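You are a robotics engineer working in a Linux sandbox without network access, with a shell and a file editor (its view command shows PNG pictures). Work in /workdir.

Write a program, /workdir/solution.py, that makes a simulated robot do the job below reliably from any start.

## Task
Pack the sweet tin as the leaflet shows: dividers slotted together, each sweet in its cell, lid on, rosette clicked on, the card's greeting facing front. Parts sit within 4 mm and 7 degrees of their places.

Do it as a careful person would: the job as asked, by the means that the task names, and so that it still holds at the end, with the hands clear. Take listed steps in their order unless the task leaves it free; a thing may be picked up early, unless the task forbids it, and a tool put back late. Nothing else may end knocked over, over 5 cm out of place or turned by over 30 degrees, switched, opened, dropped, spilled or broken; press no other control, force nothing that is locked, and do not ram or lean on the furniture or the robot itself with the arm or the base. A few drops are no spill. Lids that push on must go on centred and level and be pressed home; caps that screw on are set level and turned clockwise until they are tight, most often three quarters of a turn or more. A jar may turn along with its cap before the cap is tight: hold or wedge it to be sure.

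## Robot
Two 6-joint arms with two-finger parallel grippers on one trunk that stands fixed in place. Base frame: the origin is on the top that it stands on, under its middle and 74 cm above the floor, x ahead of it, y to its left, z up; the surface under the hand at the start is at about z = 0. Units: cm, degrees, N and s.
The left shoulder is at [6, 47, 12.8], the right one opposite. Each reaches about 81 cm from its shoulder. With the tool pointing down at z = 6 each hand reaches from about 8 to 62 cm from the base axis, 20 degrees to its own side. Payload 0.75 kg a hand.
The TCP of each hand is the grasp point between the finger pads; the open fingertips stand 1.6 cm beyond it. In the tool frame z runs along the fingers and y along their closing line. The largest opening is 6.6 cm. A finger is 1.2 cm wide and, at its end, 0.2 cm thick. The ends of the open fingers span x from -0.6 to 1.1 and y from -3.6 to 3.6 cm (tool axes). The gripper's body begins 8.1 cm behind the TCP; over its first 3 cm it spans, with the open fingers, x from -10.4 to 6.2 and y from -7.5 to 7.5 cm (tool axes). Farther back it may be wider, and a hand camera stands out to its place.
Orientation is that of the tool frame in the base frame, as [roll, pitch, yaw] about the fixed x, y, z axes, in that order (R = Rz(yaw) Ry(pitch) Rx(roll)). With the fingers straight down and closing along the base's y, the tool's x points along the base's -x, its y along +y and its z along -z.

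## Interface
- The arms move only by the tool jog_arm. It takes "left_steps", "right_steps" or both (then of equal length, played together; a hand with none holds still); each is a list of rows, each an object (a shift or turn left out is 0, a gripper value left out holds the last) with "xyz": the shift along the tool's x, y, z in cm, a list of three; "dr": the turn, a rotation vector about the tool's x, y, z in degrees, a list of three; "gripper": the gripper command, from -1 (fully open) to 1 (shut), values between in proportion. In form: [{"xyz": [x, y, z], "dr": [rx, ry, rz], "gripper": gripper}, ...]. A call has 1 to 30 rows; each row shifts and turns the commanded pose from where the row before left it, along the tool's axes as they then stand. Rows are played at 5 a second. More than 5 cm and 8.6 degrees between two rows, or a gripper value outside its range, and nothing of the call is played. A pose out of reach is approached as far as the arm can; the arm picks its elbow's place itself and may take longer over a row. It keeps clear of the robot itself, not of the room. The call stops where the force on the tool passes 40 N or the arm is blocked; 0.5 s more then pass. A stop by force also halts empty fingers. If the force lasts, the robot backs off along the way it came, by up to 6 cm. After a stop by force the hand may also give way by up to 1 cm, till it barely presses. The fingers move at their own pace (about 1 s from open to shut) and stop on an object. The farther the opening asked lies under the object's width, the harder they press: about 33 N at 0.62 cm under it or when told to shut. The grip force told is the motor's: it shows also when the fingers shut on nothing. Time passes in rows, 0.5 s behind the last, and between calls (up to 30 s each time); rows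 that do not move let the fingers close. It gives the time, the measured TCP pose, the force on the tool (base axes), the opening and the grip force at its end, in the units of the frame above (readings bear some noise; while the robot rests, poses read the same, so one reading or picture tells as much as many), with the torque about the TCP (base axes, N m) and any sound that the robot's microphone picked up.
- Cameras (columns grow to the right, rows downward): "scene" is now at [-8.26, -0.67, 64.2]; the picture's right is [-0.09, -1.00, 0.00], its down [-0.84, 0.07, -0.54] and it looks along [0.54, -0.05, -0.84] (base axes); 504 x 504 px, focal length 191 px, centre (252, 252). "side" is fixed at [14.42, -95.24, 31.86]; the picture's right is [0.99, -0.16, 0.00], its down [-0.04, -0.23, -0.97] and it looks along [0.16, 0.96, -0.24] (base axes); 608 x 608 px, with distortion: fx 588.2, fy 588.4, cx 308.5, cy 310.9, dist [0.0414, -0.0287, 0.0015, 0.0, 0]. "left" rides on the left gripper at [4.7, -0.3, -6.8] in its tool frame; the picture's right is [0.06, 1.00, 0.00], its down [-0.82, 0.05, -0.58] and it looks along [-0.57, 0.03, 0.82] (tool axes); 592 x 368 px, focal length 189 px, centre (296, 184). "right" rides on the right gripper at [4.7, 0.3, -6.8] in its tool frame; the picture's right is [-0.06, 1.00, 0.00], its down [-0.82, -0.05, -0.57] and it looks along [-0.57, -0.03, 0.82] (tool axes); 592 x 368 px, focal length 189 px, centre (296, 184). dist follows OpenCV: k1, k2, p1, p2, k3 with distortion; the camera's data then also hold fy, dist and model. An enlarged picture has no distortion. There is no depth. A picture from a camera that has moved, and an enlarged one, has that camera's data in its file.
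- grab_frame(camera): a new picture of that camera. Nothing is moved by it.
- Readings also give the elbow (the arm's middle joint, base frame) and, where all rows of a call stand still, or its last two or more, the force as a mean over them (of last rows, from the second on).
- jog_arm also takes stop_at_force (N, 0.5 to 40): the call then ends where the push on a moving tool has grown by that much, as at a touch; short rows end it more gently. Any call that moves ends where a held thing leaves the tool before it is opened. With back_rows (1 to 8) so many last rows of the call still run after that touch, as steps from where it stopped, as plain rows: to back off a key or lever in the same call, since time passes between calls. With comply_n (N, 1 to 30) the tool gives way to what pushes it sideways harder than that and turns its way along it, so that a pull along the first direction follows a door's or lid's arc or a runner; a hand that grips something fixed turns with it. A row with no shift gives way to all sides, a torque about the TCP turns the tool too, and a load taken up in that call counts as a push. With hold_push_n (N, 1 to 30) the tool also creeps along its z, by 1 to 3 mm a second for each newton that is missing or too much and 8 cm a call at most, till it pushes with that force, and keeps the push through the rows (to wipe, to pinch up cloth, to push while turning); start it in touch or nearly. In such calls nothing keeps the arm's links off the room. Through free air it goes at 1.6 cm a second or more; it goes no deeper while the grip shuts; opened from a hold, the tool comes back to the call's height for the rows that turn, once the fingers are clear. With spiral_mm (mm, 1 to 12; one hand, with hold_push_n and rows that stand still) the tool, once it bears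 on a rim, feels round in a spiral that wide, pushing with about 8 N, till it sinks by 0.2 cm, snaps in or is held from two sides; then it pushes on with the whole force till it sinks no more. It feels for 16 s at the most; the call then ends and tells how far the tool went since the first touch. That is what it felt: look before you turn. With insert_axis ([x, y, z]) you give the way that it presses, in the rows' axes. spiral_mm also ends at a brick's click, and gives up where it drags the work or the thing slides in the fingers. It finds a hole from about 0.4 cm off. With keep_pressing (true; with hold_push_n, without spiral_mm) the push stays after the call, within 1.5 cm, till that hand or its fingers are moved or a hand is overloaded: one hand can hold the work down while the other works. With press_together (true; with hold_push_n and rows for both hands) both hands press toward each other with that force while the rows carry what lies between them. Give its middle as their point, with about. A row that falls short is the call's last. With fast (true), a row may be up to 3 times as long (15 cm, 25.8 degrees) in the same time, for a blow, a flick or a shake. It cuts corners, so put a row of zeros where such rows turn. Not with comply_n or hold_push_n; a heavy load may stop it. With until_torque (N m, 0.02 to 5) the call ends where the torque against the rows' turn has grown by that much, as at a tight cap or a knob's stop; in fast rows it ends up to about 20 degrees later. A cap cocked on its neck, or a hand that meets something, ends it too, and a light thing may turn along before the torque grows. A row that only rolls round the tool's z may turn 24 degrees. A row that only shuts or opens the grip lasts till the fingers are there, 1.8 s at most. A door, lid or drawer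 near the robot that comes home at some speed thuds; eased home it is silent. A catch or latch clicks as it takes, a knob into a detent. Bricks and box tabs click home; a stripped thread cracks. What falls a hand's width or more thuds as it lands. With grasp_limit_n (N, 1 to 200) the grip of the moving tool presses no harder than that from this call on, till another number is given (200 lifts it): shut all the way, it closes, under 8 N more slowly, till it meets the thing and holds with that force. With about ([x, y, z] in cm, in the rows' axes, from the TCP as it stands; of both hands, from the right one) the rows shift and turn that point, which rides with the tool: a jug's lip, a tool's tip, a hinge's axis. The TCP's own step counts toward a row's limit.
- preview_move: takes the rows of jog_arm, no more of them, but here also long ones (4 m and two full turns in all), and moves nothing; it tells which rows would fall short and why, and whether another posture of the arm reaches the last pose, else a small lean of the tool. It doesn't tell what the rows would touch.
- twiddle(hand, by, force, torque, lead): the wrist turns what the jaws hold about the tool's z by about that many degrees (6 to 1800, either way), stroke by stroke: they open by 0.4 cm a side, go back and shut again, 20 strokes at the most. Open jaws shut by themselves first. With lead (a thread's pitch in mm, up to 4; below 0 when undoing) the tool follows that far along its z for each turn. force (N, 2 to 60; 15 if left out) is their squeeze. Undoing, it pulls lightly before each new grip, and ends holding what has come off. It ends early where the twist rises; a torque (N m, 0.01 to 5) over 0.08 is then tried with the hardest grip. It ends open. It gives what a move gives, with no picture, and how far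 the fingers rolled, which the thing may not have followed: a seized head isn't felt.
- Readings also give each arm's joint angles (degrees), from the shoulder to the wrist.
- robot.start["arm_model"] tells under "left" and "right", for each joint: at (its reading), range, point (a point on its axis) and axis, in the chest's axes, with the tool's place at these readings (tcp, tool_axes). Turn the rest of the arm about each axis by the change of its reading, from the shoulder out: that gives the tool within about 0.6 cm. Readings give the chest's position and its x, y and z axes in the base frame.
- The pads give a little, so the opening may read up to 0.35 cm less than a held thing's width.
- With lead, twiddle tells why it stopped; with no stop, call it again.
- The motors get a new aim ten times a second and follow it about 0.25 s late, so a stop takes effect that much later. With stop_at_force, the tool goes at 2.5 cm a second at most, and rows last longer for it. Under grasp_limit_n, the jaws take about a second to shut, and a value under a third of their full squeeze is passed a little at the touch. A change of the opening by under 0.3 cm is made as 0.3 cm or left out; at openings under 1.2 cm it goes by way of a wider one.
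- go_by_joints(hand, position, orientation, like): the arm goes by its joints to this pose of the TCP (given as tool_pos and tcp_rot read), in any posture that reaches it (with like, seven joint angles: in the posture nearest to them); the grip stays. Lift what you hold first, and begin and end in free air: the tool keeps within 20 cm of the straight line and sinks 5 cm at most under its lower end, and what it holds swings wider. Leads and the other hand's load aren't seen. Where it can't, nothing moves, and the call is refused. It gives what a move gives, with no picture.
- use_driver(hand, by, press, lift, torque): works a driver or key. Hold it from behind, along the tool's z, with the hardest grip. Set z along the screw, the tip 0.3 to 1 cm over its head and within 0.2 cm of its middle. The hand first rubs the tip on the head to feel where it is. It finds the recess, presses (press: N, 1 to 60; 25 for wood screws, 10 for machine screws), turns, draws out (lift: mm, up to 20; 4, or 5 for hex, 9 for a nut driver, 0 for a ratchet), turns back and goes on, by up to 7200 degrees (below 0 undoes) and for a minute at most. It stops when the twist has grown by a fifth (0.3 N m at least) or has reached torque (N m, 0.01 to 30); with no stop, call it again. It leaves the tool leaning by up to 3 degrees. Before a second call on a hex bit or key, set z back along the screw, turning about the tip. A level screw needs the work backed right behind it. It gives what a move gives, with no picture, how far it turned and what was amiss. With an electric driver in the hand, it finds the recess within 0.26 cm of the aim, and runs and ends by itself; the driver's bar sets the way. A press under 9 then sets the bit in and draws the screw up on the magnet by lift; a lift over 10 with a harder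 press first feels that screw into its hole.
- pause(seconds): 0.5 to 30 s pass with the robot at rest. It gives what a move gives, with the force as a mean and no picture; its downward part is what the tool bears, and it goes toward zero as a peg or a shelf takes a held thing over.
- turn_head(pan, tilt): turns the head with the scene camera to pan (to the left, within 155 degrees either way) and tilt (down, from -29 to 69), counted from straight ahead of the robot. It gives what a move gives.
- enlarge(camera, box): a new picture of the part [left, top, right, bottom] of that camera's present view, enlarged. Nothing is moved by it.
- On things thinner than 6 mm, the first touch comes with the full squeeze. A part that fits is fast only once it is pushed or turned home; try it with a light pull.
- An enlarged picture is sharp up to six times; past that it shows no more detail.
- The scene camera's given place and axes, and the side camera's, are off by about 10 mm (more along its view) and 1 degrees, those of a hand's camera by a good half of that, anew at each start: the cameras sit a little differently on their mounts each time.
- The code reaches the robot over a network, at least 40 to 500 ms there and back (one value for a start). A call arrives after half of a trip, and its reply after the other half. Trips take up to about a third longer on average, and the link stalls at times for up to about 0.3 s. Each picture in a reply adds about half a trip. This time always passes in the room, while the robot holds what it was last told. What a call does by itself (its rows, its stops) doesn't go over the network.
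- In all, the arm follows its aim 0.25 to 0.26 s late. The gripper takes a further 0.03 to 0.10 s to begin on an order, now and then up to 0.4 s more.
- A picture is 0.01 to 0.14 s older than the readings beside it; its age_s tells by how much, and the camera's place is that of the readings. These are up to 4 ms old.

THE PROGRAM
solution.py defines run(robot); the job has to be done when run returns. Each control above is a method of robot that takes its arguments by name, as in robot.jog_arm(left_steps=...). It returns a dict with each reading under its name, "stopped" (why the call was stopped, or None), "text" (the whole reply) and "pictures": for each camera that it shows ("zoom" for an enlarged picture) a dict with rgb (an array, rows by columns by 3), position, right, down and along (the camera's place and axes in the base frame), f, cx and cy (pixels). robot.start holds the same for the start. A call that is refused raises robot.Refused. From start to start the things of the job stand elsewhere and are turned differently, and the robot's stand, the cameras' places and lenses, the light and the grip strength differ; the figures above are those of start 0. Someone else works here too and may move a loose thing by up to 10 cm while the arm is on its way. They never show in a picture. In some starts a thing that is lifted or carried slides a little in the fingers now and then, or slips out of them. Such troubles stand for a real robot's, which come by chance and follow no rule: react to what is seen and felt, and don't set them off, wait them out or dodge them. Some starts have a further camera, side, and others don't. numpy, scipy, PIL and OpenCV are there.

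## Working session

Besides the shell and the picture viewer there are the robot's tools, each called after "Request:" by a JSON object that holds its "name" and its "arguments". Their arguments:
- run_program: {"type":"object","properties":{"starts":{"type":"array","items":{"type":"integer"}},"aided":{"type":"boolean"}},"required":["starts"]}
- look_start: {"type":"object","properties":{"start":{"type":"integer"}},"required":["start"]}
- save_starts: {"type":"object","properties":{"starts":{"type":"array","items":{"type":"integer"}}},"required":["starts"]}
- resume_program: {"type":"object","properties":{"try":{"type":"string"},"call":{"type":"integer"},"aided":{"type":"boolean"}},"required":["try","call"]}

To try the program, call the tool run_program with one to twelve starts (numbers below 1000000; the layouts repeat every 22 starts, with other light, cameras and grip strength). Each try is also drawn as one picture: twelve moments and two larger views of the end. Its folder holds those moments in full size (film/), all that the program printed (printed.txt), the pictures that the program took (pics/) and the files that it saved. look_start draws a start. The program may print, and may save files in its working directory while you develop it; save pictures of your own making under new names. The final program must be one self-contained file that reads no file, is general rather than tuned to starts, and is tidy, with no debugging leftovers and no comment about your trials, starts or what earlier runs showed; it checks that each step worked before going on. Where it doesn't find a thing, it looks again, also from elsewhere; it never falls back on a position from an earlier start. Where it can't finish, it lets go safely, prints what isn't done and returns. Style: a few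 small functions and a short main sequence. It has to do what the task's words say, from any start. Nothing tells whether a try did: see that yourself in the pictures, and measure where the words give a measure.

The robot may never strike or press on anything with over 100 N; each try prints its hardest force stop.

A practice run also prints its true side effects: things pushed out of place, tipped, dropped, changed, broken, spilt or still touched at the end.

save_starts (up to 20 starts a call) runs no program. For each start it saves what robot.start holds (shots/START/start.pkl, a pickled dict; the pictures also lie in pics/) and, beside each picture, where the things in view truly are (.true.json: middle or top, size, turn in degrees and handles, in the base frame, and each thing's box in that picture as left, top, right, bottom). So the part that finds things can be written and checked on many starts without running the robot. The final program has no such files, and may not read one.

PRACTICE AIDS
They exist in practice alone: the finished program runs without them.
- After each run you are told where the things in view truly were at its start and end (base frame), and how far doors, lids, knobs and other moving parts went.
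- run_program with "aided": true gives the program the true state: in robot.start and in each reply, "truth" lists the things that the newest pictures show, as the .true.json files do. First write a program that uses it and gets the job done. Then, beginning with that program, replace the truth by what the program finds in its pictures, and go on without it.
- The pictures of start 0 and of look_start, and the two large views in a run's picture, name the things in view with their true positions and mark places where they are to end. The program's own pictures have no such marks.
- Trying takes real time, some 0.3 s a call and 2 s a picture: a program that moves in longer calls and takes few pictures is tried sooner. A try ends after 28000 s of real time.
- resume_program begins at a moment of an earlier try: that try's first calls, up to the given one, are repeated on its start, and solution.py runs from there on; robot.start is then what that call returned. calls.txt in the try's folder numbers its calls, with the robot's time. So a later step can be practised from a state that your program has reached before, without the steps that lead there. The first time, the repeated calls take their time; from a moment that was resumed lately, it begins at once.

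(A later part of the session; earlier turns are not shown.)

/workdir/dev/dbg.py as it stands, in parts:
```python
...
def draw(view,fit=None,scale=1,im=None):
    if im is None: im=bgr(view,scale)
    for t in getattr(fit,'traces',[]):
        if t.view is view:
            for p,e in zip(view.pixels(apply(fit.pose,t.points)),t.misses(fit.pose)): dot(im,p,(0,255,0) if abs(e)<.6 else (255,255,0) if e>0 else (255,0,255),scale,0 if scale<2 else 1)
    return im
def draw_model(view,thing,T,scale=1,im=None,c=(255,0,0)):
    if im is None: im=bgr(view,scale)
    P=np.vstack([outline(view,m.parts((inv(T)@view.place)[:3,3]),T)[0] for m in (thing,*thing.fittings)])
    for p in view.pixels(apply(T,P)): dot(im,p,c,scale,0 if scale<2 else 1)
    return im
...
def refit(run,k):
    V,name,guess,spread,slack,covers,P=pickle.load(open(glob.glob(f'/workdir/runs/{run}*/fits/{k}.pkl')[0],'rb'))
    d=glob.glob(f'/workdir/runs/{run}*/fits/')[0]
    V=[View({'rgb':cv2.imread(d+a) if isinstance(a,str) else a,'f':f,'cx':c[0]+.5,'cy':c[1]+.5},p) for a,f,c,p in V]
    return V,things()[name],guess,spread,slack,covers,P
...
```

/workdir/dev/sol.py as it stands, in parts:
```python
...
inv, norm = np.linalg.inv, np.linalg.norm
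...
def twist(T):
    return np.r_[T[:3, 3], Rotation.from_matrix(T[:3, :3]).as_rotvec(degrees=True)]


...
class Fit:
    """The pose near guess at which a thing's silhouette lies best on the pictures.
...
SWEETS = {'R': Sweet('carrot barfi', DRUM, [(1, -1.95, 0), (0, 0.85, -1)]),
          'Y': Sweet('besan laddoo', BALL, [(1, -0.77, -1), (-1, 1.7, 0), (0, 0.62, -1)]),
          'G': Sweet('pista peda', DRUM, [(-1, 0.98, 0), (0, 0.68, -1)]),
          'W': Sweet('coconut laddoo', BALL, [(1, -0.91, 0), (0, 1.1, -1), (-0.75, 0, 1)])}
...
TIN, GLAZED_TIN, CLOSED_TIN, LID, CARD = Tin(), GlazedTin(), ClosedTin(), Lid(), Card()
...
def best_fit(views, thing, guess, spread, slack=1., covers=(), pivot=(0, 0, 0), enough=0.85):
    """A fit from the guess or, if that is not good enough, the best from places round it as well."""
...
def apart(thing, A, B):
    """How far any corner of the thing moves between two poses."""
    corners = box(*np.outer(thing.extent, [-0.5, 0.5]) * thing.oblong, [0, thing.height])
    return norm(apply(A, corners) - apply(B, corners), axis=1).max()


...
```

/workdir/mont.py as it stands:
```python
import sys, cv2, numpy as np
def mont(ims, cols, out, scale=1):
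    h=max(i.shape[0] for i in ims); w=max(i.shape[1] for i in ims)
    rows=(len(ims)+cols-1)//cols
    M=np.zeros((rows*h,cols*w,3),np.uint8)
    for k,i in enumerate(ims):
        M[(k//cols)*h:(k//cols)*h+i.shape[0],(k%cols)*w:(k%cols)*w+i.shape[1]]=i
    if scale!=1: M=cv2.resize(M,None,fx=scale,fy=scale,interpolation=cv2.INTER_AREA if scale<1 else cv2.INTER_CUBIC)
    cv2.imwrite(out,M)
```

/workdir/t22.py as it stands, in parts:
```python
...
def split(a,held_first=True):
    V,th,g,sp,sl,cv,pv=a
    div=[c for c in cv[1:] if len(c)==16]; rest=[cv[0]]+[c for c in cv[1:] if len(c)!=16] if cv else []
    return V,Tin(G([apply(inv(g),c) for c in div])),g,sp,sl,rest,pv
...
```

```bash
cd /workdir && cat > t23.py <<'E'
import sys; sys.path.insert(0,'dev')
from dbg import *
import re, sol034, collections
OT={t.name:t for t in (sol034.TIN,sol034.GLAZED_TIN,sol034.CLOSED_TIN,sol034.LID,sol034.CARD,sol034.LONG,sol034.SHORT,sol034.ROSETTE,*sol034.SWEETS.values())}
R=collections.defaultdict(list)
for r in sys.argv[1:]:
    for fn in sorted(glob.glob(f'runs/{r}*/fits/*.pkl')):
        k=int(fn.split('/')[-1][:-4])
        try: a=refit(r,k)
        except Exception as e: continue
        if a[1] is TIN and a[3][0]==.3: continue
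        if isinstance(a[1],Divider) and a[3][0]==.3: continue
        old=sol034.Fit(a[0],OT[a[1].name],*a[2:])
        if old.quality<.3 and len(a[0])>3 and k%3: continue
        f=Fit(*a)
        kind='scene' if len(a[0])>3 else str(tuple(np.round(a[3][:3],2).tolist()))
        R[(a[1].name,kind,bool(old.quality>(.75 if kind=='scene' else .45)))].append((old.quality,f.quality,apart(a[1],f.pose,old.pose),k,r))
for key,v in sorted(R.items()):
    V=np.array([x[:3] for x in v]); w=v[V[:,1].argmin() if key[2] else V[:,1].argmax()]; d=v[V[:,2].argmax()]
    print(key,len(v),'old %.2f..%.2f new %.2f..%.2f'%(V[:,0].min(),V[:,0].max(),V[:,1].min(),V[:,1].max()),w[3:],'d med %.2f max %.2f'%(np.median(V[:,2]),V[:,2].max()),d[3:])
E
ls runs | tail -14 | tr '\n' ' '; (python t23.py 034_start0 029_start1 030_start1 > /tmp/a.txt &  python t23.py 034_start18 034_start3 033_start1 032_start17 026_start1 027_start1 028_start1 > /tmp/b.txt; wait); cat /tmp/a.txt; echo; cat /tmp/b.txt
```

```text
024_start1 025_start1 026_start1 027_start1 028_start1 029_start1 030_start1 031_start17 032_start17 033_start1 034_start0 034_start13 034_start18 034_start3 ('besan laddoo', '(0.2, 0.03, 0.2)', True) 10 old 0.75..0.87 new 0.76..0.87 (226, '034_start0') d med 0.00 max 0.00 (237, '034_start0')
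('besan laddoo', '(0.4, 0.4, 0.1)', True) 3 old 0.90..0.95 new 0.90..0.94 (239, '034_start0') d med 0.00 max 0.00 (217, '034_start0')
('besan laddoo', '(1.0, 1.0, 0.3)', True) 9 old 0.83..0.93 new 0.83..0.94 (229, '034_start0') d med 0.00 max 0.01 (231, '034_start0')
('besan laddoo', 'scene', False) 2 old 0.00..0.24 new 0.00..0.24 (201, '034_start0') d med 0.00 max 0.00 (201, '034_start0')
('besan laddoo', 'scene', True) 4 old 0.98..1.00 new 0.98..1.00 (195, '034_start0') d med 0.00 max 0.07 (197, '034_start0')
('card', '(0.1, 0.03, 0.02)', True) 3 old 0.84..1.12 new 0.73..1.07 (23, '029_start1') d med 0.24 max 0.26 (25, '029_start1')
('card', '(0.4, 0.05, 0.5)', True) 1 old 0.70..0.70 new 0.46..0.46 (29, '029_start1') d med 0.48 max 0.48 (29, '029_start1')
('card', '(1.0, 1.0, 0.3)', False) 1 old 0.33..0.33 new 0.99..0.99 (20, '029_start1') d med 1.89 max 1.89 (20, '029_start1')
('card', '(1.0, 1.0, 0.3)', True) 10 old 0.99..1.05 new 0.96..1.04 (19, '029_start1') d med 0.19 max 0.35 (16, '029_start1')
('carrot barfi', '(0.2, 0.03, 0.2)', True) 9 old 0.88..0.98 new 0.88..0.99 (170, '034_start0') d med 0.00 max 0.01 (166, '034_start0')
('carrot barfi', '(0.4, 0.4, 0.1)', True) 3 old 0.92..0.97 new 0.91..0.97 (172, '034_start0') d med 0.00 max 0.00 (194, '034_start0')
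('carrot barfi', '(1.0, 1.0, 0.3)', True) 9 old 0.89..1.00 new 0.93..1.00 (186, '034_start0') d med 0.00 max 0.00 (184, '034_start0')
('carrot barfi', 'scene', False) 1 old 0.00..0.00 new 0.00..0.00 (159, '034_start0') d med 0.00 max 0.00 (159, '034_start0')
('carrot barfi', 'scene', True) 3 old 0.98..1.00 new 0.98..1.00 (154, '034_start0') d med 0.00 max 0.00 (156, '034_start0')
('closed tin', '(0.3, 0.3, 0.1)', True) 7 old 0.89..0.99 new 0.80..0.99 (7, '029_start1') d med 0.04 max 0.13 (28, '029_start1')
('closed tin', '(2, 2, 2)', True) 1 old 0.91..0.91 new 0.86..0.86 (1, '029_start1') d med 0.03 max 0.03 (1, '029_start1')
('coconut laddoo', '(0.2, 0.03, 0.2)', True) 13 old 0.58..0.84 new 0.59..0.84 (295, '034_start0') d med 0.00 max 0.02 (295, '034_start0')
('coconut laddoo', '(0.4, 0.4, 0.1)', False) 1 old 0.09..0.09 new 0.09..0.09 (313, '034_start0') d med 0.50 max 0.50 (313, '034_start0')
('coconut laddoo', '(0.4, 0.4, 0.1)', True) 1 old 0.87..0.87 new 0.85..0.85 (301, '034_start0') d med 0.02 max 0.02 (301, '034_start0')
('coconut laddoo', '(1.0, 1.0, 0.3)', True) 9 old 0.74..0.93 new 0.75..0.93 (293, '034_start0') d med 0.01 max 0.02 (293, '034_start0')
('coconut laddoo', 'scene', False) 5 old 0.15..0.68 new 0.15..0.71 (314, '034_start0') d med 0.01 max 0.12 (321, '034_start0')
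('coconut laddoo', 'scene', True) 4 old 0.98..1.00 new 0.98..1.00 (282, '034_start0') d med 0.00 max 0.06 (283, '034_start0')
('long divider', '(0.1, 0.02, 0.5)', True) 2 old 0.85..0.86 new 0.69..0.75 (85, '034_start0') d med 0.11 max 0.17 (85, '034_start0')
('long divider', '(1.0, 1.0, 0.3)', True) 6 old 0.85..0.95 new 0.83..0.91 (33, '034_start0') d med 0.01 max 0.03 (96, '034_start0')
('long divider', 'scene', False) 15 old 0.35..0.58 new 0.28..0.45 (95, '034_start0') d med 0.35 max 0.65 (91, '034_start0')
('long divider', 'scene', True) 3 old 0.94..0.97 new 0.95..0.97 (22, '034_start0') d med 0.09 max 0.09 (22, '034_start0')
('pista peda', '(0.2, 0.03, 0.2)', True) 8 old 0.88..0.98 new 0.88..0.99 (274, '034_start0') d med 0.00 max 0.00 (278, '034_start0')
('pista peda', '(0.4, 0.4, 0.1)', True) 3 old 0.94..0.96 new 0.94..0.96 (280, '034_start0') d med 0.00 max 0.00 (258, '034_start0')
('pista peda', '(1.0, 1.0, 0.3)', True) 9 old 0.96..0.99 new 0.97..0.99 (272, '034_start0') d med 0.00 max 0.01 (252, '034_start0')
('pista peda', 'scene', False) 4 old 0.00..0.32 new 0.00..0.32 (247, '034_start0') d med 0.01 max 0.04 (247, '034_start0')
('pista peda', 'scene', True) 3 old 0.93..1.00 new 0.93..1.00 (241, '034_start0') d med 0.00 max 0.01 (242, '034_start0')
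('rosette', '(0.1, 0.03, 0.1)', True) 2 old 0.77..0.79 new 0.77..0.78 (8, '029_start1') d med 0.00 max 0.00 (6, '029_start1')
('rosette', '(0.2, 0.2, 0.3)', True) 1 old 0.99..0.99 new 0.99..0.99 (10, '029_start1') d med 0.00 max 0.00 (10, '029_start1')
('rosette', '(1.0, 1.0, 0.3)', True) 3 old 0.97..1.00 new 0.97..1.00 (2, '029_start1') d med 0.00 max 0.00 (2, '029_start1')
('short divider', '(0.1, 0.02, 0.5)', True) 3 old 0.82..0.85 new 0.71..0.78 (153, '034_start0') d med 0.09 max 0.21 (142, '034_start0')
('short divider', '(1.0, 1.0, 0.3)', True) 9 old 0.70..0.87 new 0.75..0.88 (145, '034_start0') d med 0.14 max 0.25 (117, '034_start0')
('short divider', 'scene', False) 6 old 0.33..0.47 new 0.28..0.41 (114, '034_start0') d med 0.22 max 0.74 (113, '034_start0')
('short divider', 'scene', True) 3 old 0.88..0.89 new 0.91..0.92 (108, '034_start0') d med 0.09 max 0.14 (109, '034_start0')
('tin', '(1.0, 1.0, 0.3)', True) 3 old 0.80..0.91 new 0.77..0.90 (6, '034_start0') d med 0.08 max 0.15 (6, '034_start0')
('tin', '(2, 2, 2)', True) 24 old 0.88..1.00 new 0.85..1.00 (16, '034_start0') d med 0.03 max 0.18 (20, '034_start0')

('besan laddoo', '(1.0, 1.0, 0.3)', True) 18 old 0.82..0.90 new 0.82..0.90 (183, '034_start18') d med 0.00 max 0.01 (224, '034_start18')
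('besan laddoo', 'scene', False) 11 old 0.00..0.39 new 0.00..0.39 (233, '034_start18') d med 0.00 max 0.26 (177, '034_start18')
('besan laddoo', 'scene', True) 30 old 0.95..1.00 new 0.96..1.00 (205, '034_start18') d med 0.01 max 0.22 (172, '034_start18')
('card', '(0.2, 0.03, 0.05)', True) 3 old 0.72..0.97 new 0.75..0.95 (23, '033_start1') d med 0.04 max 0.12 (23, '033_start1')
('card', '(0.4, 0.05, 0.2)', True) 2 old 1.19..1.20 new 1.18..1.19 (31, '033_start1') d med 0.01 max 0.02 (29, '033_start1')
('card', '(1.0, 1.0, 0.3)', False) 3 old 0.25..0.40 new 0.37..0.50 (34, '033_start1') d med 2.26 max 4.36 (48, '033_start1')
('card', '(1.0, 1.0, 0.3)', True) 60 old 0.60..1.07 new 0.28..1.02 (42, '033_start1') d med 0.39 max 3.29 (61, '033_start1')
('carrot barfi', '(0.2, 0.03, 0.2)', True) 10 old 0.85..0.95 new 0.84..0.95 (130, '034_start18') d med 0.00 max 0.01 (150, '034_start18')
('carrot barfi', '(0.4, 0.4, 0.1)', True) 3 old 0.94..0.99 new 0.94..1.00 (132, '034_start18') d med 0.00 max 0.00 (156, '034_start18')
('carrot barfi', '(1.0, 1.0, 0.3)', True) 9 old 0.94..0.99 new 0.95..0.99 (135, '034_start18') d med 0.00 max 0.01 (147, '034_start18')
('carrot barfi', 'scene', False) 2 old 0.00..0.39 new 0.00..0.35 (117, '034_start18') d med 0.02 max 0.04 (117, '034_start18')
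('carrot barfi', 'scene', True) 2 old 1.00..1.00 new 1.00..1.00 (115, '034_start18') d med 0.04 max 0.08 (116, '034_start18')
('closed tin', '(0.3, 0.3, 0.1)', True) 5 old 0.92..1.00 new 0.83..1.00 (22, '033_start1') d med 0.03 max 0.09 (26, '033_start1')
('closed tin', '(2, 2, 2)', True) 1 old 0.90..0.90 new 0.84..0.84 (1, '028_start1') d med 0.03 max 0.03 (1, '028_start1')
('lid', '(0.1, 0.1, 0.1)', True) 5 old 0.86..0.88 new 0.76..0.88 (9, '026_start1') d med 0.01 max 0.02 (4, '026_start1')
('lid', '(0.2, 0.2, 0.4)', True) 1 old 0.93..0.93 new 0.93..0.93 (3, '027_start1') d med 0.03 max 0.03 (3, '027_start1')
('lid', '(1.0, 1.0, 0.3)', True) 3 old 0.88..0.98 new 0.84..0.98 (3, '026_start1') d med 0.02 max 0.05 (3, '026_start1')
('lid', '(2, 2, 2)', True) 1 old 0.86..0.86 new 0.74..0.74 (11, '026_start1') d med 0.01 max 0.01 (11, '026_start1')
('long divider', '(0.1, 0.02, 0.5)', True) 4 old 0.84..0.86 new 0.65..0.81 (70, '034_start18') d med 0.01 max 0.09 (47, '034_start18')
('long divider', '(1.0, 1.0, 0.3)', True) 15 old 0.75..0.96 new 0.76..0.96 (34, '034_start18') d med 0.00 max 2.01 (35, '034_start18')
('long divider', 'scene', False) 15 old 0.37..0.63 new 0.34..0.50 (28, '034_start3') d med 0.41 max 0.75 (24, '034_start3')
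('long divider', 'scene', True) 4 old 0.92..0.98 new 0.92..0.97 (22, '034_start3') d med 0.10 max 0.13 (23, '034_start3')
('rosette', '(1.0, 1.0, 0.3)', True) 15 old 0.95..1.00 new 0.95..1.00 (13, '028_start1') d med 0.00 max 0.01 (3, '028_start1')
('short divider', '(0.1, 0.02, 0.5)', False) 1 old 0.18..0.18 new 0.07..0.07 (87, '034_start3') d med 1.93 max 1.93 (87, '034_start3')
('short divider', '(0.1, 0.02, 0.5)', True) 4 old 0.68..0.95 new 0.56..0.95 (101, '034_start18') d med 0.11 max 0.36 (114, '034_start18')
('short divider', '(1.0, 1.0, 0.3)', True) 19 old 0.62..0.85 new 0.51..0.88 (82, '034_start18') d med 0.01 max 0.84 (82, '034_start18')
('short divider', 'scene', False) 13 old 0.31..0.49 new 0.20..0.45 (63, '034_start3') d med 0.30 max 1.26 (75, '034_start18')
('short divider', 'scene', True) 6 old 0.88..0.91 new 0.90..0.93 (58, '034_start3') d med 0.09 max 0.13 (56, '034_start3')
('tin', '(1.0, 1.0, 0.3)', True) 6 old 0.65..0.98 new 0.60..0.95 (5, '034_start3') d med 0.02 max 0.08 (7, '034_start3')
('tin', '(2, 2, 2)', True) 46 old 0.88..1.00 new 0.85..1.00 (4, '034_start3') d med 0.01 max 0.21 (13, '034_start18')
```

```bash
cd /workdir && cat > t21.py <<'E'
import sys; sys.path.insert(0,'dev')
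from dbg import *
from t23 import OT, sol034
ims=[]
for r,k in (('034_start18',35),('034_start18',82),('034_start18',114),('033_start1',61),('029_start1',16)):
    a=refit(r,k); f=best_fit(*a); o=sol034.best_fit(a[0],OT[a[1].name],*a[2:])
    print(r,k,'new %.2f'%f.quality,twist(inv(a[2])@f.pose),'old %.2f'%o.quality,twist(inv(a[2])@o.pose))
    row=[draw(v,f,1,draw_model(v,a[1],f.pose,1)) for v in a[0]]
    ims+=(row+[row[0]*0]*3)[:3]
mont(ims,3,'v/a.png')
E
sed -i 's/^R=collections/if __name__!="__main__": sys.argv=sys.argv[:1]\nR=collections/' t23.py; python t21.py
```

```text
034_start18 35 new 0.91 [-0.94 -0.02  0.42  0.   -0.    0.02] old 0.82 [ 1.33  0.04 -0.59  0.   -0.    0.01]
034_start18 82 new 0.78 [ 1.07  0.04 -0.69  0.   -0.   -0.11] old 0.75 [ 1.09  0.05 -0.71  0.   -0.   -0.13]
034_start18 114 new 0.59 [-0.   -0.11 -0.02 -0.    0.24  0.04] old 0.71 [ 0.24 -0.2   0.1  -0.    0.73  0.38]
033_start1 61 new 0.42 [ 0.39  0.27 -0.94  0.   -0.   -4.92] old 0.91 [ 3.82 -0.05  0.34 -0.    0.   -0.03]
029_start1 16 new 1.01 [ 0.6   0.01  0.43  0.    0.   -0.08] old 1.01 [ 0.47  0.05  0.11 -0.    0.    0.15]
```

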